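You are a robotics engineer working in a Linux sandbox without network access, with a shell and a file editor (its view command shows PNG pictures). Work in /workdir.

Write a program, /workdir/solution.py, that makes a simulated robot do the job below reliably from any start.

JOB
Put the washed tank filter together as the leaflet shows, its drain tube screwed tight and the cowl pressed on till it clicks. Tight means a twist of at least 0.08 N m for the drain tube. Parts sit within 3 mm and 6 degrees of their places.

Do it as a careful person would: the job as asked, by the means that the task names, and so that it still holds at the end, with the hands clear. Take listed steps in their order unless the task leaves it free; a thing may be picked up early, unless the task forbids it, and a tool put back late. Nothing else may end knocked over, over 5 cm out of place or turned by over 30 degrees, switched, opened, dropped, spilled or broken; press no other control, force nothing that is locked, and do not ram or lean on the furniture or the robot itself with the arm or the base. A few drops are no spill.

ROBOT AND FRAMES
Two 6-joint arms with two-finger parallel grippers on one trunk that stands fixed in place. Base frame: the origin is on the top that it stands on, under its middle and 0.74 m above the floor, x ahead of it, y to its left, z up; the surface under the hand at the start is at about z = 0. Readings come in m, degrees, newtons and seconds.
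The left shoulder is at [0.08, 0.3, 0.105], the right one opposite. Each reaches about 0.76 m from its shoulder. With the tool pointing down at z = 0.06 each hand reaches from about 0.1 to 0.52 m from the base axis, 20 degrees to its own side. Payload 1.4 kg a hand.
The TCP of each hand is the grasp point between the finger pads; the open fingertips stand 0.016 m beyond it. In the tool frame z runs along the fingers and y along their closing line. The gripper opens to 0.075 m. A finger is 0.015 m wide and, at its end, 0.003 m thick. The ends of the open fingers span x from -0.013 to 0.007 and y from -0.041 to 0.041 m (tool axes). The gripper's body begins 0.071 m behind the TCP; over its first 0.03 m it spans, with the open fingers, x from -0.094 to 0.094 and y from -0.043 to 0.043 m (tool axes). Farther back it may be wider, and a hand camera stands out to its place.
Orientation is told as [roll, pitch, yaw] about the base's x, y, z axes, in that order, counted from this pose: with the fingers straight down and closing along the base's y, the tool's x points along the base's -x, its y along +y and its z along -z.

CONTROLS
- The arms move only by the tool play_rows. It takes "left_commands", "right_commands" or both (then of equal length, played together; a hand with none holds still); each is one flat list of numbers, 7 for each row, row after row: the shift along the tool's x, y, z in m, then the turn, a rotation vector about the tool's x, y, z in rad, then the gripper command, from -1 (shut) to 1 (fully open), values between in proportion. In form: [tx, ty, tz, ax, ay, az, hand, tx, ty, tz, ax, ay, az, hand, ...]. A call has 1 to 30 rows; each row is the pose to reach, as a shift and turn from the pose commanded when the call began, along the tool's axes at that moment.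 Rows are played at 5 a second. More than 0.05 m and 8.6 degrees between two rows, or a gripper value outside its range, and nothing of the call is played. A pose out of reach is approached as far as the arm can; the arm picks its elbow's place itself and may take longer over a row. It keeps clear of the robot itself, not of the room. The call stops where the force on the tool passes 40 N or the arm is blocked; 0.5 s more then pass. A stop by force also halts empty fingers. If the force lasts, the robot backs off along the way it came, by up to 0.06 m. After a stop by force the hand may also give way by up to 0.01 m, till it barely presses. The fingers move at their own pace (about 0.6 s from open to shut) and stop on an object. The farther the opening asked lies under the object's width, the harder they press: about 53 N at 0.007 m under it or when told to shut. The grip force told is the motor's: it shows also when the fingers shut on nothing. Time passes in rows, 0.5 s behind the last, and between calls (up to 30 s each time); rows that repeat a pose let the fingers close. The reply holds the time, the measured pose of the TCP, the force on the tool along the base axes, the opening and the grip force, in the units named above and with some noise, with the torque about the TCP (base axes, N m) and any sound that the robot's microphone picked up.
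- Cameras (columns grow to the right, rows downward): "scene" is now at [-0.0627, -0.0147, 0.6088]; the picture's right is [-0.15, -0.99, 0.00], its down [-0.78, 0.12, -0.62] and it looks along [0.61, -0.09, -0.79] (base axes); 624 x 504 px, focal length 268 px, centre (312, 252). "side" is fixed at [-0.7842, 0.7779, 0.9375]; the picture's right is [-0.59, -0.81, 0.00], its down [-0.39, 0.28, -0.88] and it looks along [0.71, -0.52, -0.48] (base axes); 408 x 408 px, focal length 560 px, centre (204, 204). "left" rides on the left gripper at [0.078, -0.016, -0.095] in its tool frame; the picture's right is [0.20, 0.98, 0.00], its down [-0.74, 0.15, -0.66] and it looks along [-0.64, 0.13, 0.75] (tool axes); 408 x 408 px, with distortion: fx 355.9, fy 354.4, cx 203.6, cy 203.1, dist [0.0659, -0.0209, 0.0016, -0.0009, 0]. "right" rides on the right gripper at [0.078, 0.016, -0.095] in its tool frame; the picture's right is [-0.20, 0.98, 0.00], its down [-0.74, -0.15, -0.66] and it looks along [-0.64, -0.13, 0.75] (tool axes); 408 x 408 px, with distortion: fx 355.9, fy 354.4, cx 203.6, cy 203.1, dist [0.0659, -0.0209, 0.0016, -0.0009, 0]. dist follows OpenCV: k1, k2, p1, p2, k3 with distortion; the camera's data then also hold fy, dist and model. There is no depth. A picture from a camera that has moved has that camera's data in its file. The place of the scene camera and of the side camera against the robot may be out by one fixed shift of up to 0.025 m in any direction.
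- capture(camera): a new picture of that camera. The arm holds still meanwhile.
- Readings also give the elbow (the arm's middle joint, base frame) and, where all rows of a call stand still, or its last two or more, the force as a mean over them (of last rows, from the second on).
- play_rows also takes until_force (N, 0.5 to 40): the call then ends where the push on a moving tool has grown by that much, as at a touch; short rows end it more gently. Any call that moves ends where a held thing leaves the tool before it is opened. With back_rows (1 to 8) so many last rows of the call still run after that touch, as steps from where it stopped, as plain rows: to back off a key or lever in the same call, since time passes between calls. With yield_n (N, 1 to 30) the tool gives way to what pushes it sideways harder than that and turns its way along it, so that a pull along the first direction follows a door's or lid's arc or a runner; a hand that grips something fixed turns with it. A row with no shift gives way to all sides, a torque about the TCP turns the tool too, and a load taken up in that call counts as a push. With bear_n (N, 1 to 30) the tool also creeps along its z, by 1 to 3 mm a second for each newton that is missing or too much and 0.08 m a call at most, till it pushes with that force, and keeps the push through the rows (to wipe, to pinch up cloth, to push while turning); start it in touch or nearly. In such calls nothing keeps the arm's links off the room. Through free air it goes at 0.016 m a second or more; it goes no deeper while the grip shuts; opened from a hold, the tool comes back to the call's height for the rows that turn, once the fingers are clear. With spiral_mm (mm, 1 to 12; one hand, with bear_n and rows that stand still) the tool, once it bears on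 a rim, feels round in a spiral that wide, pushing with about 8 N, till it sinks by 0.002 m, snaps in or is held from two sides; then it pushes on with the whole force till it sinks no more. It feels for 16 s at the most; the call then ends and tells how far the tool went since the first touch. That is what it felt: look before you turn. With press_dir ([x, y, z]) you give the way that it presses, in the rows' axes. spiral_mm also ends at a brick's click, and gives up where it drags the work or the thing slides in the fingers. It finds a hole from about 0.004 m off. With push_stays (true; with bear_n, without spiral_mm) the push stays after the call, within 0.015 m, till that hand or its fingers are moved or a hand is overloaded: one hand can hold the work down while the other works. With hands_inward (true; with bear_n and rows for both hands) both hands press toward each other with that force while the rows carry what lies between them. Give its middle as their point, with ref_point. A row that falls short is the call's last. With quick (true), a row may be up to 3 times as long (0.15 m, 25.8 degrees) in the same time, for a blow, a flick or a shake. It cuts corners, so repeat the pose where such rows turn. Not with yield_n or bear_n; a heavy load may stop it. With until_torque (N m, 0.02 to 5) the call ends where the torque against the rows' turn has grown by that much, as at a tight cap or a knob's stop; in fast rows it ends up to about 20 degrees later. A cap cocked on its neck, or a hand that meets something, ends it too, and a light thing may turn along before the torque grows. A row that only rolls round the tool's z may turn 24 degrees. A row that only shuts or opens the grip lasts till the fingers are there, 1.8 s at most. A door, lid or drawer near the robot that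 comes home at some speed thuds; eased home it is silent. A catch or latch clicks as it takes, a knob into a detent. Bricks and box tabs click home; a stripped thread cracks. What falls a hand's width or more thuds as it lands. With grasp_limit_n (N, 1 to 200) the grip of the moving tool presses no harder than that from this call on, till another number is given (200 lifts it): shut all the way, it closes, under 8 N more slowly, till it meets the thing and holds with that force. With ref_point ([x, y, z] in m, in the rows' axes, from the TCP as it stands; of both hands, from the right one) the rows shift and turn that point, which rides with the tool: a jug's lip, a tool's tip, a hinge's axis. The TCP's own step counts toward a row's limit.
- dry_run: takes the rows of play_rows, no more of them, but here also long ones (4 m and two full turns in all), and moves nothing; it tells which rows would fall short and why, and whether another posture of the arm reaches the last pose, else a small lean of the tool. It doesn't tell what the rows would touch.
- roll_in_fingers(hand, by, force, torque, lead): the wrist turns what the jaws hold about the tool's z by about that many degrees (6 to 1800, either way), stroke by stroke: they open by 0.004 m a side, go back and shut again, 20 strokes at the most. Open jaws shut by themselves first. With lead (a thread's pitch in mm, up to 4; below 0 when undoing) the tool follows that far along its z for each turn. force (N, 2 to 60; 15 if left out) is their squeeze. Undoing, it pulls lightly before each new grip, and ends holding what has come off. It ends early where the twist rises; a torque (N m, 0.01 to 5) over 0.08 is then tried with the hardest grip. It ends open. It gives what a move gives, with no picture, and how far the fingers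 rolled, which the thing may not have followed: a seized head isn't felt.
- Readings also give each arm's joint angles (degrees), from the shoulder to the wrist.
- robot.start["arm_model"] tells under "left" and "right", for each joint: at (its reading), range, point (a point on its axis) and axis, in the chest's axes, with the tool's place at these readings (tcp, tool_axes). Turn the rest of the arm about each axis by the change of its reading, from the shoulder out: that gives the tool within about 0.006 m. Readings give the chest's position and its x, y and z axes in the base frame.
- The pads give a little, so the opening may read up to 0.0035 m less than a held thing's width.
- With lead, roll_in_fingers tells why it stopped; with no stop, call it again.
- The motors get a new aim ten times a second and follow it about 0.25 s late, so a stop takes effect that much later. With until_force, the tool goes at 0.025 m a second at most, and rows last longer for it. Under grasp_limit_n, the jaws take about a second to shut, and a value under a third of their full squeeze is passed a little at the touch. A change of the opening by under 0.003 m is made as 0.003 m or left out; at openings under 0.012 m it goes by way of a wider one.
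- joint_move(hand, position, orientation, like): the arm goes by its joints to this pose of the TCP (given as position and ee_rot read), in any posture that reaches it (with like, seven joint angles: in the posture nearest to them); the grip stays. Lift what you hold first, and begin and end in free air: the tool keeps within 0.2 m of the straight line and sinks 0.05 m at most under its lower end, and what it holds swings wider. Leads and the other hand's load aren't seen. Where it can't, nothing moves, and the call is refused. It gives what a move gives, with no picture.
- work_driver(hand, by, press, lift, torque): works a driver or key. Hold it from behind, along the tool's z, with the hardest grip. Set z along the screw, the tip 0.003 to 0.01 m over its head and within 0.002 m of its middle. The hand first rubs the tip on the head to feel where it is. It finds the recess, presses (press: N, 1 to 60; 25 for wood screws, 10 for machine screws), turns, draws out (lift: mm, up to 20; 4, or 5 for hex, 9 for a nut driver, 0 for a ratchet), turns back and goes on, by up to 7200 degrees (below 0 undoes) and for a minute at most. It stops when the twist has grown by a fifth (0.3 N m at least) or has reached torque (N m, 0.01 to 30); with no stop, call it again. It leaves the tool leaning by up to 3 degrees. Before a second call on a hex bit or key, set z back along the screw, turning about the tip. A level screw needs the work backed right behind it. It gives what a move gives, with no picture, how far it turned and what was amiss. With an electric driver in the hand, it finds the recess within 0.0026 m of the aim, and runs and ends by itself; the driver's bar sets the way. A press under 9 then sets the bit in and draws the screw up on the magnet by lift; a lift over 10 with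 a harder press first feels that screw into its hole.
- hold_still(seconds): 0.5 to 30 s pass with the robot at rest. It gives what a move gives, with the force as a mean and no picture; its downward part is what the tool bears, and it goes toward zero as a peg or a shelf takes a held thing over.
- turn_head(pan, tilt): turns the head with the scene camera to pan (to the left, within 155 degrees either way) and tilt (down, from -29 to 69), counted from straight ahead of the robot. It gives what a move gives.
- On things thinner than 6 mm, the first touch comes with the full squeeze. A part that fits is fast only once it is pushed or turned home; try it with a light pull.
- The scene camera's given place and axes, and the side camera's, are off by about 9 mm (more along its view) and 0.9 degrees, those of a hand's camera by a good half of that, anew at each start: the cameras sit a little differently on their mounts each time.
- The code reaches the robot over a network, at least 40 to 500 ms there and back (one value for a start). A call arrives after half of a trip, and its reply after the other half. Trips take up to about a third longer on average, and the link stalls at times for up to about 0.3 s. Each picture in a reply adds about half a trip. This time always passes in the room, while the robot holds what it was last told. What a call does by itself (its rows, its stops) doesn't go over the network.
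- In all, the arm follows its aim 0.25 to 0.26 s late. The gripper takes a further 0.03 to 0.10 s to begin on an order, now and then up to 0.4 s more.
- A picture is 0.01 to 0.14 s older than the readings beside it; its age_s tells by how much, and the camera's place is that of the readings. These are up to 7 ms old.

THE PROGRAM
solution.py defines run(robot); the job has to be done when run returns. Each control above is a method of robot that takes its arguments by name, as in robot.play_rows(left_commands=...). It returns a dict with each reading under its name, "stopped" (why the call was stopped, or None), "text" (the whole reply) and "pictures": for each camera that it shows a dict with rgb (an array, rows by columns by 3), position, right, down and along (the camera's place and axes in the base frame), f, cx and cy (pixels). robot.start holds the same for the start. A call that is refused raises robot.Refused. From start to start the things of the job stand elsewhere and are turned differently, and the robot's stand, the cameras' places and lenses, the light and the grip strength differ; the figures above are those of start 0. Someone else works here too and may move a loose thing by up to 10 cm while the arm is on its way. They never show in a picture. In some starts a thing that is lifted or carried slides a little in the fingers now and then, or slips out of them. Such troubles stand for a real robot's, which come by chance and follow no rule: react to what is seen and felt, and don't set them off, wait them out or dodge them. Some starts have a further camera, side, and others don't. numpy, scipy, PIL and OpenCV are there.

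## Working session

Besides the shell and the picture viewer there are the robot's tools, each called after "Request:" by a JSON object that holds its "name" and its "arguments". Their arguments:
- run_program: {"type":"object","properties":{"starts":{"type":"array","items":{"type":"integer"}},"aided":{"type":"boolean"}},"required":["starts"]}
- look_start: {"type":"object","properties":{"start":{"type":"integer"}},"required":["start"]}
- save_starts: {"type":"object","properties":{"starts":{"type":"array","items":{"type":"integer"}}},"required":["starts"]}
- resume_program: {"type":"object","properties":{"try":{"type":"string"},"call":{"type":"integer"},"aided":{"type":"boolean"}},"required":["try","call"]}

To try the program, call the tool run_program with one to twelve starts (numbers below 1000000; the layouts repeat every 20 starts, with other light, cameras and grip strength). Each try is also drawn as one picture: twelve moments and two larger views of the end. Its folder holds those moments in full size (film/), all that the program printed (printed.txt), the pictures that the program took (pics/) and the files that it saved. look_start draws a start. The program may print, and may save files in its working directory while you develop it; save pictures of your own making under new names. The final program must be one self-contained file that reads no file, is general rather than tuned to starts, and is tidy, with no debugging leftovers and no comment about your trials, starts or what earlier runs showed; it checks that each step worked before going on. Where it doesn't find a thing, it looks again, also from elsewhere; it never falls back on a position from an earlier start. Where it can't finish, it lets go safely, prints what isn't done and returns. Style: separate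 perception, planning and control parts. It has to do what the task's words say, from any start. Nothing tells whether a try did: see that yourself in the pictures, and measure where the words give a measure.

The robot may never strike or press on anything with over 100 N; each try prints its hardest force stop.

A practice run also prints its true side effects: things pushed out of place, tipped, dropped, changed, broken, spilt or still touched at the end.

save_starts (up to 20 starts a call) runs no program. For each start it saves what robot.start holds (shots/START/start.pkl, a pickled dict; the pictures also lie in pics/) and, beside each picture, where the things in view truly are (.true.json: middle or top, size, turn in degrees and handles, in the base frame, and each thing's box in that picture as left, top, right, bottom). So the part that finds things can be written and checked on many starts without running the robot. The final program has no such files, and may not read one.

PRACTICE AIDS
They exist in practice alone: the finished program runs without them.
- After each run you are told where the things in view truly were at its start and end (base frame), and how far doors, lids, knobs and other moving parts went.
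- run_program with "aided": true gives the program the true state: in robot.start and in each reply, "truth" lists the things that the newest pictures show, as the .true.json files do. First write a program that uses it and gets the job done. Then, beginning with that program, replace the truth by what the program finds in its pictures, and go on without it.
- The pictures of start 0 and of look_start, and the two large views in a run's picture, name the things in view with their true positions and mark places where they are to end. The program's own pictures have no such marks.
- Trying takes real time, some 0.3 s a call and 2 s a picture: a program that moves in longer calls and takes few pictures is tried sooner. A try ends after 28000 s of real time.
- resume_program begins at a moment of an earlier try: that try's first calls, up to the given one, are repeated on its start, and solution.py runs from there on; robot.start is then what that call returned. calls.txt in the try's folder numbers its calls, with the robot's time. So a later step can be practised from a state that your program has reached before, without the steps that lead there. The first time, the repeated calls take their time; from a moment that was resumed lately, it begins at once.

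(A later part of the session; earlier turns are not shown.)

```bash
cd /workdir && cat src/4_planning.py
```

```text
# ======================================================================================
# Planning (all poses and joint angles are true ones, not readings)
# ======================================================================================

def block_skin(blocks, spacing):
    """Points on the faces of blocks."""
    points = []
    for corners in blocks.reshape(-1, 2, 2, 2, 3):
        counts = [int(np.linalg.norm(np.diff(corners, axis=k), axis=-1).max() / spacing) + 2 for k in range(3)]
        shares = [np.linspace([1, 0], [0, 1], count) for count in counts]
        inner = np.zeros(counts, bool)
        inner[1:-1, 1:-1, 1:-1] = True
        points.append(np.einsum("ia,jb,kc,abcx->ijkx", *shares, corners)[~inner])
    return np.concatenate(points)


class Room:
    """How far one arm, with its fingers at some gap, stays from everything else.

    A part that is being handled is no obstacle; with carrying, it rides in the fingers. The arm is meant to come
    near the things named in near ("table" included), so the distances to them count several times. A tube that
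    hasn't been found may be standing in its holder. The other arm is parked unless its posture is given.
    """

    PLENTY = 60 * MM
    TRAVEL_CLEARANCE = 20 * MM

    def __init__(self, world, hand, gap, handled=None, carrying=False, near=(), other_posture=None):
        self.world, self.hand, self.arm, self.near = world, hand, world.arms[hand], near
        fingers, body = gripper_blocks(hand, gap)
        self.points = np.concatenate([block_skin(fingers, 14 * MM), block_skin(body, 22 * MM)])
        if carrying:
            self.points = np.concatenate([self.points, apply(world.local(handled), PARTS[handled].skin)])
        self.things = {name: world.frame(name) for name in world.carriers if name != handled}
        if world.knows("board") and not world.knows("tube"):
            self.things["tube"] = world.frame("board") @ pose(HOLDER.at + UP * BOARD.top)
        other = other_hand(hand)
        if other_posture is None:
            other_posture = world.solve(other, parking_pose(world, other))[0]
        middles, radii = arm_balls(world.arms[other], other_posture)
        blocks = apply(world.arms[other].forward(other_posture), np.concatenate(gripper_blocks(other, world.gaps[other])))
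        post = np.concatenate([np.linspace(low, high, 4, endpoint=False) for low, high in zip(HEAD_POST, HEAD_POST[1:])])
        self.balls = np.concatenate([middles, blocks.mean(1), post])
        self.radii = np.r_[radii, np.linalg.norm(np.ptp(blocks, axis=1), axis=1) / 2, 0.06, np.full(len(post) - 1, 0.035)]
        self.back = max((self._far_edge(name, world.frame(name)) for name in world.carried(None)), default=0.5)

    @staticmethod
    def _far_edge(name, frame):
        """The leaflet stands behind the work, so the room is taken to end there."""
        return apply(frame, PARTS[name].skin)[:, 0].max() + 10 * MM if name in PARTS else frame[0, 3] + 0.12

    def _weight(self, name):
        return 4 if name in self.near else 1

    def clearance(self, joints):
        """The least distance at each posture."""
        flat = joints.reshape(-1, 6)
        batches = np.array_split(flat, len(flat) // 300 + 1)
        return np.concatenate([self._clearance(batch) for batch in batches]).reshape(joints.shape[:-1])

    def _clearance(self, joints):
        own, own_radii = arm_balls(self.arm, joints)
        points = np.concatenate([apply(self.arm.forward(joints), self.points), own[:, 4:]], 1)
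        radii = np.r_[np.zeros(len(self.points)), own_radii[4:]]
        x, y, z = np.moveaxis(points, -1, 0)
        behind = 0.94 * (self.back + 0.35 * z - x) + 30 * MM
        beside = np.maximum(0.42 - np.abs(y), z - 0.1)
        free = np.minimum(np.minimum(behind, beside) - radii, np.minimum((z - radii) * self._weight("table"), self.PLENTY))
        for name, frame in self.things.items():
            reach = (0.15 if name in ("board", "tube") else 0.1) + self.PLENTY
            close = (x - frame[0, 3]) ** 2 + (y - frame[1, 3]) ** 2 + (z - frame[2, 3]) ** 2 < (reach + radii) ** 2
            local = apply(inverse(frame), points[close])
            for shape in THINGS[name].shapes:
                weight = max(self._weight(name), self._weight("table") if isinstance(shape, Slab) else 1)
                free[close] = np.minimum(free[close], (shape.distance(local) - radii[close.nonzero()[1]]) * weight)
        coarse = np.r_[0:len(self.points):7, len(self.points):points.shape[1]]
        robot = np.linalg.norm(points[:, coarse, None] - self.balls, axis=-1) - self.radii - radii[coarse, None]
        return np.minimum.reduce([free.min(1), robot.min((1, 2)), self.own_clearance(joints)])

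    def own_clearance(self, joints):
        """How far the gripper stays from its own shoulder and upper arm at rows of joint angles."""
        middles, radii = arm_balls(self.arm, joints)
        points = apply(self.arm.forward(joints), self.points[::7])
        return (np.linalg.norm(points[:, :, None] - middles[:, None, :6], axis=-1) - radii[:6]).min((1, 2)) + 10 * MM

    def route(self, start, goal):
        """Postures to pass through, on straight lines between joint angles, ending with the goal."""
        rng = np.random.default_rng(0)
        ends = self.clearance(np.array([start, goal]))
        options = [[goal]]
        for count, scatter in ((1, 0.15), (1, 0.3), (2, 0.2), (2, 0.4)):
            for _ in range(60):
                shares = np.sort(rng.random(count))[:, None]
                vias = start + shares * (goal - start) + rng.normal([0, -0.6, -0.3, 0, 0, 0], 1, (count, 6)) * scatter
                if self.arm.margin(vias).min() > 7 * DEG:
                    options.append([*vias, goal])
        paths = [self._sampled([start, *option]) for option in options]
        spots = [self.arm.forward(path)[:, :3, 3] for path in paths]
        runs = [np.r_[0, np.cumsum(np.linalg.norm(np.diff(spot, axis=0), axis=1))] for spot in spots]
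        order = np.argsort([run[-1] + 0.002 * len(run) + 0.03 * len(option) for run, option in zip(runs, options)])
        for wanted in (self.TRAVEL_CLEARANCE, self.TRAVEL_CLEARANCE / 2):
            for i in order:
                need = np.minimum(wanted, np.minimum(ends[0] + 0.1 * runs[i], ends[1] + 0.1 * (runs[i][-1] - runs[i])) - MM)
                if all((self.clearance(paths[i][k::3]) >= need[k::3]).all() for k in (1, 0, 2)):
                    return options[i]
        raise StepFailed("there is no clear way for the arm")

    @staticmethod
    def _sampled(postures):
        legs = [np.linspace(a, b, int(np.abs(b - a).max() / (2 * DEG)) + 2) for a, b in zip(postures, postures[1:])]
        return np.concatenate(legs)

    def appraise(self, frames, enough=14 * MM, push=0):
        """For rows of tool poses (options, stations): a cost for each option, infinite if it can't be done.

        At the first station the arm should be able to bear down with the push.
        """
        joints, margin = self.world.solve(self.hand, frames)
        margin, cost = margin.min(-1), np.full(len(frames), np.inf)
        fit = (margin > 4 * DEG) & (np.abs(np.diff(joints, axis=1)).max((1, 2), initial=0) < 60 * DEG)
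        if fit.any():
            free = self.clearance(joints[fit]).min(-1)
            wrist = (joints[fit, 0, 4] / (45 * DEG)) ** 2 + (joints[fit, 0, 5] / (90 * DEG)) ** 2
            cramped = 8 * ramp(free, enough, 0) ** 2 + 2 * ramp(margin[fit], 14 * DEG, 4 * DEG) ** 2
            if push:
                aims = self.arm.loaded(joints[fit, 0], push)
                cramped += 6 * ramp(self.own_clearance(aims), 6 * MM, -10 * MM) + 6 * ramp(self.arm.margin(aims), 4 * DEG, 0)
            cost[fit] = np.where(free > 1.5 * MM, wrist + cramped, np.inf)
        return cost


# Where the fingertips take a part (mm over its foot), its width there, the grip (N), the tool's angles to the part's
# axis with the best first, and how far (mm) beside the axis the hold is.
Hold = namedtuple("Hold", "height width force tilts aside", defaults=[0])
HOLDS = {
    "upright": {
        "seal": [Hold(4.5, 13, 14, (15, 5, 25, 35, 45), side) for side in (22.3, -22.3)],
        "mesh": [Hold(32, 58, 20, (12, 2, 22, 32, 45, 60)), Hold(48, 58, 20, (12, 22, 32, 45, 60))],
        "basket": [Hold(43.5, 58, 20, (12, 2, 22, 32, 45, 55))],
        "tube": [Hold(101, 30, 35, (22, 12, 32, 45, 60))],
        "cowl": [Hold(6, 34, 35, (15, 5, 25, 35, 45))],
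    },
    "lying": {
        "seal": [Hold(5, 58, 10, (60, 70, 50))],
        "mesh": [Hold(45, 58, 20, (60, 70, 50, 80))],
        "basket": [Hold(46, 58, 20, (60, 70, 50, 80)), Hold(25, 49, 20, (60, 70, 50, 80))],
        "tube": [Hold(110, 30, 35, (60, 70, 50, 80, 90, 100, 110)),
                 *(Hold(height, 20, 35, (90, 75, 105)) for height in (78, 55, 30))],
        "cowl": [Hold(10, 34, 35, (60, 70, 50, 80))],
    },
    "inverted": {
        "seal": [],
        "mesh": [],
        "basket": [Hold(25, 49, 20, (135, 125, 145))],
        "tube": [],
        "cowl": [Hold(12, 34, 35, (135, 125, 145))],
    },
}
# These two are measured from the foot of the sump; on the seal, the force is a push.
KNURL = Hold(124, 30, 15, (12, 22, 32))
SEAL_TOP = Hold(20, 40, 35, (0, 6, 12))

Grasp = namedtuple("Grasp", "cost hand tool width force")
NO_GRASP = Grasp(np.inf, None, None, 0, 0)
# Where a part is let go, the openings that its foot enters on the way down, from the top, and the cost of going on.
Seat = namedtuple("Seat", "frame mouths onward", defaults=[0])

SPIN_STEP = 8 * DEG
SPINS = spun(np.arange(45) * SPIN_STEP)
APPROACH = 55 * MM
LIFT = 35 * MM
HOVER = 22 * MM


def backed(frames, distance):
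    return frames @ pose([0, 0, -distance])


def opening_for(width):
    return min(FULL_GAP, width + 17 * MM)


def holding_pose(hold, tilt, beyond=0.0):
    """The tool in the part's frame, with the fingertips some way beyond the part's axis."""
    return backed(pose([0, hold.aside * MM, hold.height * MM], about(1, -tilt * DEG) @ FINGERS_DOWN), FINGERTIP - beyond)


def reach_cost(world, hand, frame):
    return 4 * np.linalg.norm(world.arms[hand].base[:2] - frame[:2, 3])


def level(world, name, height):
    """The upright frame on a thing's axis, some mm over its foot."""
    return pose(apply(world.frame(name), UP * height * MM))


def seat_of(world, name):
    rest, *mouths = {"seal": [("sump", 26.5), ("sump", 28)],
                     "mesh": [("sump", 20.5), ("sump", 28)],
                     "basket": [("mesh", 29), ("mesh", 70)],
                     "tube": [("sump", 20.5), ("basket", 51), ("basket", 3), ("sump", 28)],
                     "cowl": [("tube", 127), ("tube", 138)]}[name]
    return Seat(level(world, *rest), [level(world, *mouth) for mouth in mouths])


def placing_costs(world, hand, name, in_hand, opening, seat):
    """For each spin of the part about its axis: the cost of lowering it onto a seat and leaving it there."""
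    depth = seat.mouths[0][2, 3] - seat.frame[2, 3] if seat.mouths else 0
    tools = seat.frame @ SPINS @ inverse(in_hand)
    stations = np.stack([tools, raised(tools, depth / 2), raised(tools, depth + HOVER), backed(tools, APPROACH)], 1)
    room = Room(world, hand, opening, name, near=world.stack() if seat.mouths else ["table"])
    return room.appraise(stations, enough=20 * MM)


def plan_grasp(world, name, frame, seats, failed=()):
    """The best hand and hold to pick a part at a frame and bring it to one of the seats, and that seat.

    Grasps like those that failed before cost more.
    """
    stance, options = stance_of(frame), [(NO_GRASP, None)]
    for hand in HANDS if seats else ():
        for rank, hold in enumerate(HOLDS[stance][name]):
            opening = opening_for(hold.width * MM)
            room = Room(world, hand, opening, name, near=["table", *(world.stack() if world.carriers[name] else [])])
            for place, tilt in enumerate(hold.tilts):
                tool = holding_pose(hold, tilt, 0 if stance == "upright" else 7 * MM)
                at = frame @ SPINS @ tool
                picking = room.appraise(np.stack([at, backed(at, APPROACH / 2), backed(at, APPROACH), raised(at, LIFT)], 1))
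                for other, tried in failed:
                    picking += 3 * (other == hand) * (np.linalg.norm(difference(at, tried)[:, 3:], axis=1) < 25 * DEG)
                for seat in seats if np.isfinite(picking.min()) else ():
                    cost = picking.min() + placing_costs(world, hand, name, inverse(tool), opening, seat).min()
                    cost += 0.35 * place + 1.5 * rank + reach_cost(world, hand, seat.frame) + seat.onward
                    grasp = Grasp(cost, hand, SPINS[picking.argmin()] @ tool, hold.width * MM, hold.force)
                    options.append((grasp, seat))
    return min(options, key=lambda option: option[0].cost)


def free_spots(world, name, count):
    """Level spots with room around them for a part, the nearest to it and to the middle of the table first."""
    spots, radius = grid((0.28, 0), 0.3, 20 * MM), max(PARTS[name].height / 2, PARTS[name].radius) + 10 * MM
    spots = spots[(spots[:, 0] > 0.1 + radius) & (spots[:, 0] < world.frame("board")[0, 3] + 0.08)]
    rims = world.support(spots[:, None] + radius * SPINS[::3, :3, 0])
    spots = (spots + np.outer(rims[:, 0], UP))[np.ptp(rims, axis=1) == 0]
    room = np.min([shape.distance(apply(inverse(world.frame(other)), spots + 15 * MM * UP)) - radius
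                   for other in world.carriers if other != name
                   for shape in THINGS[other].shapes if not isinstance(shape, Slab)], 0)
    cost = np.linalg.norm(spots - world.frame(name)[:3, 3], axis=1) + np.linalg.norm(spots - [0.28, -0.03, 0], axis=1)
    cost, chosen = cost + 0.5 * ramp(room, 70 * MM, 0) ** 2 + 10 * (room < 10 * MM), []
    for _ in range(count):
        chosen.append(spots[cost.argmin()])
        cost = cost + 5 * (np.linalg.norm(spots - chosen[-1], axis=1) < radius + 30 * MM)
    return chosen


def resting_seats(name, spot):
    """The ways to leave a part on a spot; the tube doesn't stand safely and the seal doesn't stay on its edge."""
    upright = [] if name == "tube" else [pose(spot)]
    lying = [] if name == "seal" else pose(spot, about(2, np.arange(8) * 45 * DEG)) @ resting_body(name, "lying")
    return [Seat(frame, []) for frame in (*upright, *lying)]


def plan_next_move(world, name, failed):
    """A grasp and a seat for a part: its own seat, or else a rest from which that is easier to get to."""
    frame, home = world.frame(name), seat_of(world, name)
    move = plan_grasp(world, name, frame, [home], failed)
    for rank, spot in enumerate(free_spots(world, name, 8)):
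        if move[0].cost < (np.inf if stance_of(frame) == "upright" else 12 + 2 * rank):
            break
        rests = []
        for rest in resting_seats(name, spot):
            onward = plan_grasp(world, name, rest.frame, [home])[0].cost
            onward = min(onward, 40) if stance_of(frame) == "inverted" else onward
            rests += [rest._replace(onward=onward + 2)] if np.isfinite(onward) else []
        move = min(move, plan_grasp(world, name, frame, rests, failed), key=lambda option: option[0].cost)
    if not np.isfinite(move[0].cost):
        raise StepFailed(f"no hand can take the {name} where it is and bring it to its place")
    return move


def plan_rest(world, name, opening):
    """Where a held part can be put down out of the way."""
    seats = [seat for spot in free_spots(world, name, 8) for seat in resting_seats(name, spot)]
    costs = [placing_costs(world, world.holder(name), name, world.local(name), opening, seat).min() for seat in seats]
    if not np.isfinite(min(costs)):
        raise StepFailed(f"there is no place to put the {name} down")
    return seats[np.argmin(np.add(costs, [3 * (stance_of(seat.frame) == "lying") for seat in seats]))]


def plan_tamping(world, across):
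    """A hand, and its pose over the sump's middle with both fingertips on the seal, across an earlier pose if given."""
    options = []
    for hand in HANDS:
        room = Room(world, hand, SEAL_TOP.width * MM, "seal", near=["sump"])
        for place, tilt in enumerate(SEAL_TOP.tilts):
            tools = SPINS @ holding_pose(SEAL_TOP, tilt)
            at = level(world, "sump", 0) @ tools
            cost = room.appraise(np.stack([raised(at, 14 * MM), raised(at, APPROACH)], 1), push=1.3 * SEAL_TOP.force)
            cost += place + reach_cost(world, hand, at[0])
            cost += 0 if across is None else 3 * (tools[:, :3, 1] @ across[:3, 1]) ** 2
            options.append((cost.min(), hand, tools[cost.argmin()]))
    cost, hand, tool = min(options, key=lambda option: option[0])
    if not np.isfinite(cost):
        raise StepFailed("no hand can press on the seal")
    return hand, tool


def plan_strokes(world):
    """A hand for screwing the tube in, its pose over the sump's middle halfway through a stroke, and the stroke's angle."""
    options, axis = [], level(world, "sump", 0)
    for hand in HANDS:
        room = Room(world, hand, opening_for(KNURL.width * MM), "tube", near=world.stack())
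        for place, tilt in enumerate(KNURL.tilts):
            tools = SPINS @ holding_pose(KNURL, tilt, 4 * MM)
            costs = room.appraise(np.stack([axis @ tools, raised(axis @ tools, -3 * MM)], 1))
            approach = room.appraise(backed(axis @ tools, APPROACH)[:, None])
            for half in (7, 5, 3):
                cost = np.mean([approach, *(np.roll(costs, step) for step in range(-half, half + 1))], 0)
                cost += 0.35 * place + 10 / half + reach_cost(world, hand, axis)
                options.append((cost.min(), hand, tools[cost.argmin()], 2 * half * SPIN_STEP))
    cost, *strokes = min(options, key=lambda option: option[0])
    if not np.isfinite(cost):
        raise StepFailed("no hand can turn the tube")
    return strokes


def plan_view(world, hand, spot, distance, bearing=0.0):
    """A tool pose from which the hand's camera has a spot above its fingers, seen from about this bearing, or None."""
    arm, mount = world.arms[hand], CAMERA_MOUNTS[hand]
    ahead = np.arctan2(*(spot - arm.base)[1::-1])
    choices = np.meshgrid(np.arange(-90, 91, 15) * DEG, np.arange(-20, 41, 10) * DEG, [0.8, 1, 1.2, 1.5])
    swings, tilts, ranges = (choice.ravel() for choice in choices)
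    rotations = about(2, ahead + swings) @ about(1, -tilts) @ FINGERS_DOWN
    sight = apply(mount, np.outer(ranges * distance, unit(np.array([0, -0.22, 1]))))
    tools = pose(spot - np.einsum("nij,nj->ni", rotations, sight), rotations)
    cost = Room(world, hand, world.gaps[hand]).appraise(tools[:, None], enough=Room.PLENTY)
    cost += 3 * (swings - bearing) ** 2 + 4 * (tilts + 0.1) ** 2 + 8 * (ranges - 1) ** 2
    return tools[cost.argmin()] if np.isfinite(cost.min()) else None


def parking_pose(world, hand):
    """Drawn back on the arm's own side, clear of the work and of the scene camera's view."""
    base = world.arms[hand].base
    heading = about(2, np.sign(base[1]) * 12 * DEG)
    return pose(base * [1, 1, 0] + heading @ [0.2, 0, 0.19], heading @ about(1, -25 * DEG) @ FINGERS_DOWN)
```

```bash
cd /workdir && cat src/5_control.py
```

```text
# ======================================================================================
# Control
# ======================================================================================

class Arm:
    """Moves one soft arm so that its tool truly gets where it should."""

    ROW_SHIFT, ROW_TURN = 28 * MM, 7 * DEG
    FRICTION, SCATTER = 0.25 * DEG, 0.14 * DEG

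    def __init__(self, robot, world, hand):
        self.robot, self.world, self.hand = robot, world, hand
        self.kinematics = world.arms[hand]
        self.grip, self.pinch, self.clicks, self.reply = 1.0, None, 0, robot.start
        self._lose_aim()

    @property
    def tool(self):
        return self.world.tool(self.hand)

    @property
    def gap(self):
        return self.world.gaps[self.hand]

    @property
    def fingertips(self):
        return apply(self.tool, [0, 0, FINGERTIP])

    @property
    def twist(self):
        """The torque with which something resists a clockwise turn of the tool about the vertical."""
        return self.reply[self.hand + "_wrist_torque"][2]

    def _lose_aim(self):
        """The aim is the reading at which the arm would rest without friction or contact."""
        self.aim, self.aim_doubt = self.world.joints[self.hand].copy(), (2 * self.FRICTION) ** 2

    def _learn_aim(self, moved):
        self.aim_doubt += (0.04 * DEG) ** 2 + (0.005 * moved) ** 2
        gain = self.aim_doubt / (self.aim_doubt + self.SCATTER ** 2)
        self.aim = self.aim + gain * (self.world.joints[self.hand] - self.aim)
        self.aim_doubt *= 1 - gain

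    def _play(self, aims, grips=None, **options):
        """Plays aims as rows. True if the call ran to its end."""
        grips = [self.grip] * len(aims) if grips is None else grips
        steps = inverse(self.kinematics.forward(self.aim)) @ self.kinematics.forward(np.array(aims))
        rows = np.c_[difference(steps, np.eye(4)), grips]
        self.reply = self.robot.play_rows(**{self.hand + "_commands": rows.ravel().tolist()}, **options)
        self.world.read(self.reply)
        self.clicks += any(sound in (self.reply.get("heard") or "") for sound in ("snap", "click"))
        stopped, short = self.reply["stopped"] or "", re.search(r"out of reach.*?row (\d+)", self.reply["text"])
        self.grip = grips[-1]
        if stopped:
            self._lose_aim()
        elif short:
            self.aim, self.aim_doubt = np.array([self.aim, *aims][int(short[1]) - 1]), (3 * DEG) ** 2
        else:
            self.aim = np.array(aims[-1])
        if self.pinch is not None and ("left the tool" in stopped or self.gap < self.pinch - 6 * MM):
            self.pinch = None
            raise StepFailed("the part slipped out of the fingers")
        return not (stopped or short)

    def _aims(self, postures):
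        """The readings at which the arm truly has these postures."""
        world, hand = self.world, self.hand
        turning = np.diff([world.true_joints(hand)[0], *(posture[0] for posture in postures)])
        slack, aims = world.slack[hand], []
        for posture, change in zip(postures, turning):
            slack = np.clip(slack + change / (0.02 * DEG), -1, 1)
            reading = posture - world.joint_error(hand, posture, slack)
            aims.append(posture - world.joint_error(hand, reading, slack))
        return np.array(aims)

    def _follow(self, postures, free=True, push=0.0, **options):
        """Passes through true postures. Each joint is led by its friction, and twice that just before the end.

        A free move must not be stopped; one in contact tells whether it ran to its end.
        """
        start, aims = self.world.joints[self.hand], self._aims(postures)
        leads = np.clip(np.diff([start, *aims], axis=0) * len(aims) / (0.08 * DEG), -1, 1) * self.FRICTION
        rows = self.kinematics.loaded(np.array([*(aims + leads)[:-1], aims[-1] + 2 * leads[-1], aims[-1]]), push)
        arrived = all(self._play(rows[i:i + 30], **options) for i in range(0, len(rows), 30))
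        if free:
            self._learn_aim(np.linalg.norm(aims[-1] - start))
        if free and not arrived:
            raise StepFailed(f"the {self.hand} arm was {self.reply['stopped'] or 'at the end of its reach'}")
        return arrived

    def _posture(self, goal):
        joints, margin = self.world.solve(self.hand, goal)
        if np.min(margin) < -3 * DEG:
            raise StepFailed("a pose is out of the arm's reach")
        return joints

    def travel(self, goal):
        """Goes to a pose by a clear way."""
        world, load = self.world, self.world.carried(self.hand)
        room = Room(world, self.hand, self.gap, *load, carrying=bool(load),
                    other_posture=world.true_joints(other_hand(self.hand)))
        for posture in room.route(world.true_joints(self.hand), self._posture(goal)):
            start = world.true_joints(self.hand)
            frames = self.kinematics.forward(np.linspace(start, posture, 21))
            pace = np.abs(np.linalg.norm(difference(frames[1:], frames[:-1]).reshape(-1, 2, 3), axis=-1))
            count = int(20 * (pace / [self.ROW_SHIFT, self.ROW_TURN]).max()) + 2
            shares = np.r_[np.arange(count - 1) + 0.6, count - 1] / (count - 1)
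            self._follow(start + np.outer(shares, posture - start))

    def move(self, goal, step=8 * MM, free=True):
        """Goes straight to a pose."""
        change = difference(goal, self.tool)
        count = int(max(np.linalg.norm(change[:3]) / step, np.linalg.norm(change[3:]) / (4 * DEG))) + 1
        self._follow(self._posture(between(self.tool, goal, np.arange(1, count + 1) / count)), free)

    def move_within_reach(self, goal):
        """Goes straight towards a pose, as far as the joints allow."""
        way = between(self.tool, goal, np.linspace(0, 1, 9))
        margins = self.world.solve(self.hand, way)[1]
        self.move(way[np.cumprod(margins >= min(margins[0], 2 * DEG)).sum() - 1])

    def settle(self, goal, point=(0, 0, FINGERTIP), across=0.45 * MM, along=1.2 * MM):
        """Nudges the tool against its joints' friction until a point that rides with it is in place."""
        for leeway in np.linspace(1, 2, 8):
            miss = (apply(goal, point) - apply(self.tool, point)) / leeway
            swing = np.linalg.norm(difference(goal, self.tool)[3:])
            if np.hypot(*miss[:2]) < across and abs(miss[2]) < along and swing < 1.2 * DEG:
                return
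            self.move(goal)

    def press(self, goal, force):
        """Bears down on a pose with about this force, then takes the load off."""
        loaded = self.kinematics.loaded(self._aims([self._posture(goal)]), force)[0]
        self._play([*np.linspace(self.aim, loaded, int(force / 3) + 4)[1:], loaded, loaded, loaded])
        self._play(np.linspace(self.aim, self.world.joints[self.hand], 4)[1:])
        self.world.shake(self.hand)

    def swing(self, axis, tool, end, push=None, **options):
        """Takes a tool pose, given in a frame, round that frame's z axis from where it is to an angle.

        With a push the tool is in contact; then the result tells whether the turn ran to its end.
        """
        start = difference(inverse(axis) @ self.tool, tool)[5]
        angles = np.linspace(start, end, int(abs(end - start) / (7 * DEG)) + 2)[1:]
        postures = self._posture(axis @ spun(angles) @ tool)
        return self._follow(postures, push is None, push or 0.0, **options)

    def open(self, gap):
        self.pinch = None
        self._play([self.aim] * 2, [2 * min(gap, FULL_GAP) / FULL_GAP - 1] * 2)

    def grasp(self, width, force):
        """Shuts the fingers and checks that they meet something of this width."""
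        self.pinch = None
        self._play([self.aim] * 3, [-1.0] * 3, grasp_limit_n=force)
        if abs(self.gap + 1 * MM - width) > 4 * MM:
            raise StepFailed(f"the fingers shut to {self.gap / MM:.0f} mm on a part of {width / MM:.0f} mm")
        self.pinch = self.gap


class Scout:
    """Aims the cameras to keep the world's estimate true, and finds what has gone astray."""

    TABLE_MIDDLE, TABLE_SPAN, NEARBY = np.array([0.32, 0, 0]), 0.4, 0.13
    SURVEY = [np.array([x, y, 0]) for x in (0.18, 0.42) for y in (-0.3, -0.1, 0.1, 0.3)]

    def __init__(self, robot, world, arms):
        self.robot, self.world, self.arms, self.eyes = robot, world, arms, Eyes(world)
        self.oriented, self.picture = set(), None

    def is_parked(self, hand):
        return np.linalg.norm(difference(parking_pose(self.world, hand), self.arms[hand].tool)[:3]) < 40 * MM

    def park(self, *hands):
        for hand in hands:
            if not self.is_parked(hand):
                self.arms[hand].travel(parking_pose(self.world, hand))

    def use(self, hand):
        """Clears the other arm away. The first time, the hand gets its bearings from a safe height."""
        self.park(other_hand(hand))
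        if hand not in self.oriented:
            self.oriented.add(hand)
            for name in filter(self.world.knows, ("sump", "board") if hand == "left" else ("board", "sump")):
                self.view(self.world.middle(name), 0.27, hands=[hand])
        return self.arms[hand]

    def look(self, camera):
        """Follows all things in a new picture and gives their qualities. One that has left its place is sought nearby."""
        world = self.world
        self.picture = self.eyes.open(camera, self.robot.capture(camera=camera)["pictures"][camera])
        qualities = self.eyes.follow(self.picture)
        for name in world.carried(None):
            if name in qualities and max(qualities.get(member, 0) for member in (name, *world.carried(name))) <= Eyes.GOOD:
                stance, least = stance_of(world.frame(name)), max(Eyes.GOOD, qualities[name] + 0.2)
                found = self.eyes.find(self.picture, name, [stance], world.middle(name), self.NEARBY, least)
                qualities[name] = max(qualities[name], found)
        for name in sorted(world.carried("sump"), key=lambda name: world.middle(name)[2])[-1:]:
            if camera in HANDS and qualities.get(name, 1) < Eyes.FAIR:
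                least = max(Eyes.FAIR, qualities[name] + 0.15)
                found = self.eyes.find(self.picture, name, ["stacked"], world.middle(name), 10 * MM, least)
                qualities[name] = max(qualities[name], found)
        return qualities

    def watch(self, camera, *groups, least=Eyes.GONE):
        """Looks, and fails if a group of things that belong together has moved or doesn't show where it should."""
        frames = [self.world.frame(names[0]) for names in groups]
        qualities = self.look(camera)
        for names, before in zip(groups, frames):
            best = max((qualities[name] for name in names if name in qualities), default=Eyes.GOOD)
            shift, swing = np.linalg.norm(difference(unspun(self.world.frame(names[0]), before), before).reshape(2, 3), axis=1)
            if best <= least or (not self.world.holder(names[0]) and (shift > 15 * MM or swing > 15 * DEG)):
                raise StepFailed(f"the {names[0]} is not where it was")

    def view(self, spot, distance, bearing=0.0, hands=HANDS):
        """Looks at a spot with the nearest empty hand that can."""
        for hand in sorted(hands, key=lambda hand: reach_cost(self.world, hand, pose(spot))):
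            tool = None if self.world.carried(hand) else plan_view(self.world, hand, spot, distance, bearing)
            if tool is not None:
                self.use(hand).travel(tool)
                return self.look(hand)
        return {}

    def take_stock(self):
        """Finds the things as they are laid out."""
        world = self.world
        for hand in HANDS:
            self.eyes.calibrate(hand, self.robot.start["pictures"][hand])
        self.park(*HANDS)
        self.robot.turn_head(pan=3, tilt=56)
        self.look("scene")
        for name in THINGS:
            searches = [(["upright"], self.TABLE_MIDDLE, self.TABLE_SPAN)]
            if name == "tube" and world.knows("board"):
                searches = [(["upright"], apply(world.frame("board"), HOLDER.at), 10 * MM),
                            (["lying"], world.middle("board"), self.NEARBY)]
            elif name in PARTS and world.knows("board"):
                searches = [(["upright"], world.middle("board"), self.NEARBY)]
            any(self.eyes.find(self.picture, name, *search) for search in searches)

    def locate(self, name):
        """Makes sure of a thing: where it is thought to be, else from the head, else with the hands' cameras."""
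        world = self.world
        stances = [stance for stance in HOLDS if HOLDS[stance][name]] + ["stacked", "perched"] if name in PARTS else ["upright"]
        last = world.middle(name) if world.knows(name) else world.last_seen.get(name, self.TABLE_MIDDLE)
        survey = sorted(self.SURVEY, key=lambda spot: np.linalg.norm(spot - last))
        searches = [(last, self.NEARBY, None), (self.TABLE_MIDDLE, self.TABLE_SPAN, None)]
        searches += [(spot, 0.2, 0.32) for spot in (last * [1, 1, 0], *survey)]
        found = world.knows(name)
        while not (found and self._inspect(name, stances)):
            if not searches:
                raise ThingLost(f"the {name} can't be found")
            spot, span, distance = searches.pop(0)
            if name in PARTS:
                world.forget(name)
            if distance:
                self.view(spot, distance)
            else:
                self.park(*HANDS)
                self.look("scene")
            found = self.eyes.find(self.picture, name, stances, spot, span)
        if name in PARTS and np.linalg.norm((world.frame(name) - world.frame("sump"))[:2, 3]) < 15 * MM:
            world.hand_over(name, "sump")

    def _inspect(self, name, stances):
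        """Whether close looks from two sides bear a thing's place out."""
        world, distance = self.world, 0.2 if name in PARTS else 0.3
        self.view(world.middle(name), distance)
        return (self.eyes.find(self.picture, name, stances, world.middle(name), 40 * MM, least=Eyes.FAIR)
                and self.view(world.middle(name), distance, 50 * DEG).get(name, 0) > Eyes.GOOD)
```

```bash
cd /workdir && cat src/6_job.py
```

```text
# ======================================================================================
# The job
# ======================================================================================

class Job:
    """Fits the parts in the leaflet's order; after a setback it finds out how things stand and goes on."""

    # The pushes (N) that are tried in turn until a part is down on its seat.
    PUSHES = {"seal": (3,), "mesh": (6, 10), "basket": (6, 10), "tube": (4, 8), "cowl": (20, 30, 38)}
    # Where (mm from the middle) a part is offered to an opening, in turn, until it goes in.
    OFFERS = ((0, 0, 0), (0, 0, 0), (1.4, 0, 0), (-1.4, 0, 0), (0, 1.4, 0), (0, -1.4, 0))
    TIGHT_TWIST, STOP_TWIST = 0.14, 0.15
    THREAD_ANGLE, SCREWED_HEIGHT = 1080 * DEG, 17.5 * MM
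    MOST_SETBACKS = 14

    def __init__(self, robot):
        self.troubles = (StepFailed, robot.Refused)
        self.world = World(robot.start)
        self.arms = {hand: Arm(robot, self.world, hand) for hand in HANDS}
        self.scout = Scout(robot, self.world, self.arms)
        self.to_do, self.tried_grasps = list(self.PUSHES), []
        self.setbacks_in_hand, self.clicked = 0, False

    def run(self):
        for setbacks in range(self.MOST_SETBACKS):
            try:
                self.recover() if setbacks else self.scout.take_stock()
                for name in ("board", "sump", *self.to_do):
                    if not self.world.knows(name):
                        self.scout.locate(name)
                while self.to_do:
                    self.fit(self.to_do[0])
                    self.to_do.pop(0)
                break
            except self.troubles as trouble:
                print(f"Setback: {trouble}")
            except ThingLost as trouble:
                print(f"Giving up: {trouble}")
                break
        self.leave()
        print(f"Not done: the {', the '.join(self.to_do)}." if self.to_do else "The tank filter is together.")

    def fit(self, name):
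        self.tried_grasps = [grasp for grasp in self.tried_grasps if grasp[0] == name]
        for _ in range(4):
            if not self.is_seated(name):
                self.bring(name)
        if not self.is_seated(name):
            raise StepFailed(f"the {name} doesn't get to its place")
        if name == "seal":
            self.tamp_seal()
        elif name == "tube":
            self.screw_tube()

    def misfit(self, name):
        """A part's frame in that of its seat."""
        return inverse(seat_of(self.world, name).frame) @ self.world.frame(name)

    def is_down(self, name, height=4 * MM):
        miss = self.misfit(name)
        in_place = np.hypot(*miss[:2, 3]) < (4 if name == "seal" else 7) * MM and miss[2, 3] < height and lean_of(miss) < 6 * DEG
        return in_place and (name != "cowl" or self.clicked)

    def is_seated(self, name):
        return self.world.carriers[name] == "sump" and self.is_down(name)

    # ---- moving a part ----

    def bring(self, name):
        """Takes a part to its seat, or to a rest where it can be grasped better."""
        world = self.world
        if not world.holder(name):
            self.scout.look("scene")
            grasp, seat = plan_next_move(world, name, [grasp[1:] for grasp in self.tried_grasps])
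            self.pick(name, grasp)
            self.put(name, None if seat.mouths else seat)
        elif self.setbacks_in_hand < 2:
            self.put(name)
        else:
            self.put_aside()

    def pick(self, name, grasp):
        world, scout = self.world, self.scout
        planned = world.frame(name)
        arm = scout.use(grasp.hand)

        def hold():
            return unspun(world.frame(name), planned) @ grasp.tool

        self.tried_grasps.append((name, grasp.hand, hold()))
        arm.open(opening_for(grasp.width))
        arm.travel(backed(hold(), APPROACH))
        scout.watch(arm.hand, [name], least=Eyes.GOOD)
        arm.move(backed(hold(), 14 * MM))
        scout.watch(arm.hand, [name])
        arm.move(hold(), step=4 * MM)
        arm.settle(hold(), across=0.8 * MM)
        scout.watch(arm.hand, [name])
        arm.grasp(grasp.width, grasp.force)
        world.hand_over(name, arm.hand)
        world.loosen(name, 1, 1)
        self.setbacks_in_hand = 0
        scout.look(arm.hand)
        self.lift(name)
        self.check_hold(name)

    def lift(self, name):
        """Raises a held part straight up, till it is out of the stack if it is in it."""
        arm, foot = self.arms[self.world.holder(name)], self.world.frame(name)[:3, 3]
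        below = seat_of(self.world, name).mouths[0][:3, 3] - foot
        arm.move_within_reach(raised(arm.tool, max(LIFT, below[2] + HOVER if np.hypot(*below[:2]) < 20 * MM else 0)))

    def check_hold(self, name, *others):
        """Looks how a held part lies in the fingers now, and at other groups of things."""
        self.world.jolt(name, 1, 2)
        self.scout.watch(self.world.holder(name), [name], *others)

    def put(self, name, rest=None):
        """Lowers a held part onto its seat, or onto a rest, and leaves it there."""
        world, scout = self.world, self.scout
        arm = scout.use(world.holder(name))
        opening = opening_for(arm.gap)

        def seat():
            return rest or seat_of(world, name)

        def tool_for(frame):
            return frame @ SPINS[costs.argmin()] @ inverse(world.local(name))

        costs = placing_costs(world, arm.hand, name, world.local(name), opening, seat())
        if not np.isfinite(costs.min()):
            raise StepFailed(f"the {name} can't be put in as it is held")
        arm.travel(tool_for(raised([*seat().mouths, seat().frame][0], HOVER)))
        scout.watch("scene", world.stack())
        self.check_hold(name, world.stack())
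        clicks = arm.clicks
        for index in range(len(seat().mouths))[-2:]:
            self.enter(name, index, tool_for)
        arm.move(tool_for(seat().frame), step=5 * MM, free=False)
        for force in (2,) if rest else self.PUSHES[name]:
            arm.press(tool_for(seat().frame), force)
            self.clicked = name == "cowl" and arm.clicks > clicks
            world.displace(name, UP * max(0, seat().frame[2, 3] - world.frame(name)[2, 3] - 2 * MM))
            world.jolt(name, 1, 2)
            scout.look(arm.hand)
            if self.is_down(name, 2 * MM):
                break
        if not rest and not self.is_down(name):
            raise StepFailed(f"the {name} doesn't go home")
        world.hand_over(name, None if rest else "sump")
        arm.open(opening)
        world.loosen(name, [1, 1, 2], [1.5, 1.5, 0])
        arm.move_within_reach(backed(arm.tool, APPROACH))
        scout.watch(arm.hand, [name])

    def enter(self, name, index, tool_for):
        """Lines a held part's foot up with one of the openings over its seat, and feels it in."""
        world = self.world
        arm = self.arms[world.holder(name)]

        def mouth():
            return seat_of(world, name).mouths[index]

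        depth = min(9 * MM, mouth()[2, 3] - seat_of(world, name).frame[2, 3])
        for offer in np.array(self.OFFERS) * MM:
            arm.move(tool_for(shifted(mouth(), offer + 5 * MM * UP)), step=5 * MM)
            for _ in range(2):
                self.scout.watch(arm.hand, [name], world.stack())
                arm.settle(tool_for(shifted(mouth(), offer + 2.5 * MM * UP)), world.local(name)[:3, 3])
            arm.move(tool_for(shifted(mouth(), offer - depth * UP)), step=3 * MM, free=False)
            self.check_hold(name)
            if world.frame(name)[2, 3] - mouth()[2, 3] < min(5.5 * MM, depth / 2 + 3 * MM) - depth:
                return
        raise StepFailed(f"the {name} doesn't go into its opening")

    # ---- making a part fast ----

    def tamp_seal(self):
        """Presses the seal down its groove with both fingertips, crosswise, till it lies low both ways."""
        world, scout, tool, low = self.world, self.scout, None, 0

        def over(height):
            return level(world, "sump", height) @ tool

        for _ in range(5):
            hand, tool = plan_tamping(world, tool)
            arm = scout.use(hand)
            arm.open(SEAL_TOP.width * MM)
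            arm.travel(over(40))
            scout.watch(hand, world.stack())
            arm.move(over(20))
            scout.watch(hand, world.stack())
            arm.settle(over(19))
            world.forget("seal")
            arm.move(over(4), step=4 * MM, free=False)
            arm.press(over(0), SEAL_TOP.force)
            height = arm.fingertips[2] - world.frame("sump")[2, 3]
            arm.move(over(40))
            if height < 16 * MM:
                raise StepFailed("the seal is not in its groove")
            low = low + 1 if height < 25 * MM else 0
            if low == 2:
                return
        raise StepFailed("the seal doesn't go down")

    def screw_tube(self):
        """Turns the tube by its knurl, stroke by stroke, till it is down and bears the twist."""
        world, scout = self.world, self.scout
        hand, tool, angle = plan_strokes(world)
        arm, force, turned = scout.use(hand), KNURL.force, 0.0

        def ready():
            return level(world, "sump", 0) @ tool

        def is_low():
            return world.local("tube")[2, 3] < self.SCREWED_HEIGHT

        arm.open(FULL_GAP)
        arm.travel(backed(ready(), APPROACH))
        scout.watch(hand, world.stack())
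        arm.move(backed(ready(), 14 * MM))
        scout.watch(hand, world.stack())
        arm.move(ready())
        for _ in range(int(2.5 * self.THREAD_ANGLE / angle)):
            push = 2 if is_low() or turned < self.THREAD_ANGLE * 0.7 else 6
            stopped = not self.stroke(arm, tool, angle / 2, -angle / 2, force, push, until_torque=self.STOP_TWIST)[0]
            turned += 0 if stopped else angle
            if is_low() and (stopped or turned > 1.2 * self.THREAD_ANGLE):
                if self.nip(arm, tool, force) > self.TIGHT_TWIST:
                    arm.move_within_reach(backed(arm.tool, APPROACH))
                    return
                force = min(force + 3, 2 * KNURL.force)
            elif stopped:
                self.stroke(arm, tool, -angle / 2, angle / 2, force, 2)
        raise StepFailed("the tube doesn't get tight")

    def stroke(self, arm, tool, start, end, force, push, **options):
        """Turns the tube from one angle to another and lets go under load. Gives whether it got there, and the twist."""
        axis = level(self.world, "sump", 0)
        arm.swing(axis, tool, start)
        arm.settle(axis @ spun(start) @ tool, across=0.8 * MM)
        arm.grasp(KNURL.width * MM, force)
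        arrived, twist = arm.swing(axis, tool, end, push, **options), arm.twist
        arm.open(opening_for(KNURL.width * MM))
        self.world.loosen("tube", [0.3, 0.3, 1.5], [0.5, 0.5, 0])
        self.scout.watch(arm.hand, self.world.stack())
        return arrived, twist

    def nip(self, arm, tool, force):
        """A short turn in which the fingers slip on a tight tube. Gives its twist beyond that of the same turn in the air."""
        for angle in (15 * DEG, -15 * DEG):
            arm.swing(level(self.world, "sump", 0), tool, angle)
        idle = arm.twist
        return self.stroke(arm, tool, 15 * DEG, -15 * DEG, force, 2)[1] - idle

    # ---- setbacks and the end ----

    def withdraw(self):
        """Gets the hands clear of what they are in or on. A part that has slipped out counts as lost."""
        for hand, arm in self.arms.items():
            for name in self.world.carried(hand) if arm.pinch is None else ():
                self.world.forget(name)
            if self.scout.is_parked(hand):
                continue
            if self.world.carried(hand):
                self.lift(*self.world.carried(hand))
            else:
                arm.open(opening_for(arm.gap) if arm.grip < -0.99 and arm.gap > 3 * MM else arm.gap)
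                arm.move_within_reach(backed(arm.tool, APPROACH))

    def recover(self):
        """Finds out how things stand; what has been knocked off the stack is to be done again."""
        world, scout = self.world, self.scout
        self.setbacks_in_hand += 1
        self.withdraw()
        scout.park(*HANDS)
        qualities = scout.look("scene")
        for name in ("board", "sump"):
            if not world.knows(name) or qualities.get(name, 1) <= Eyes.GOOD:
                scout.locate(name)
        fitted = [name for name in self.PUSHES if name not in self.to_do and world.knows(name)]
        qualities = scout.view(world.middle(fitted[-1]), 0.25) if fitted else {}
        for name in fitted:
            if qualities.get(name, 1) < Eyes.GONE:
                scout.locate(name)
                if not self.is_seated(name):
                    self.to_do = list(self.PUSHES)[list(self.PUSHES).index(name):]
                    break
        if not world.holder(self.to_do[0]):
            scout.locate(self.to_do[0])

    def put_aside(self):
        for hand in HANDS:
            for name in self.world.carried(hand):
                self.put(name, plan_rest(self.world, name, opening_for(self.arms[hand].gap)))

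    def leave(self):
        """Puts down what is still held and takes the hands away, each as far as it can be done."""
        steps = [self.withdraw, self.put_aside] if self.to_do else []
        for step in (*steps, lambda: self.scout.park(*HANDS)):
            try:
                step()
            except self.troubles as trouble:
                print(f"Setback: {trouble}")


def run(robot):
    Job(robot).run()
```

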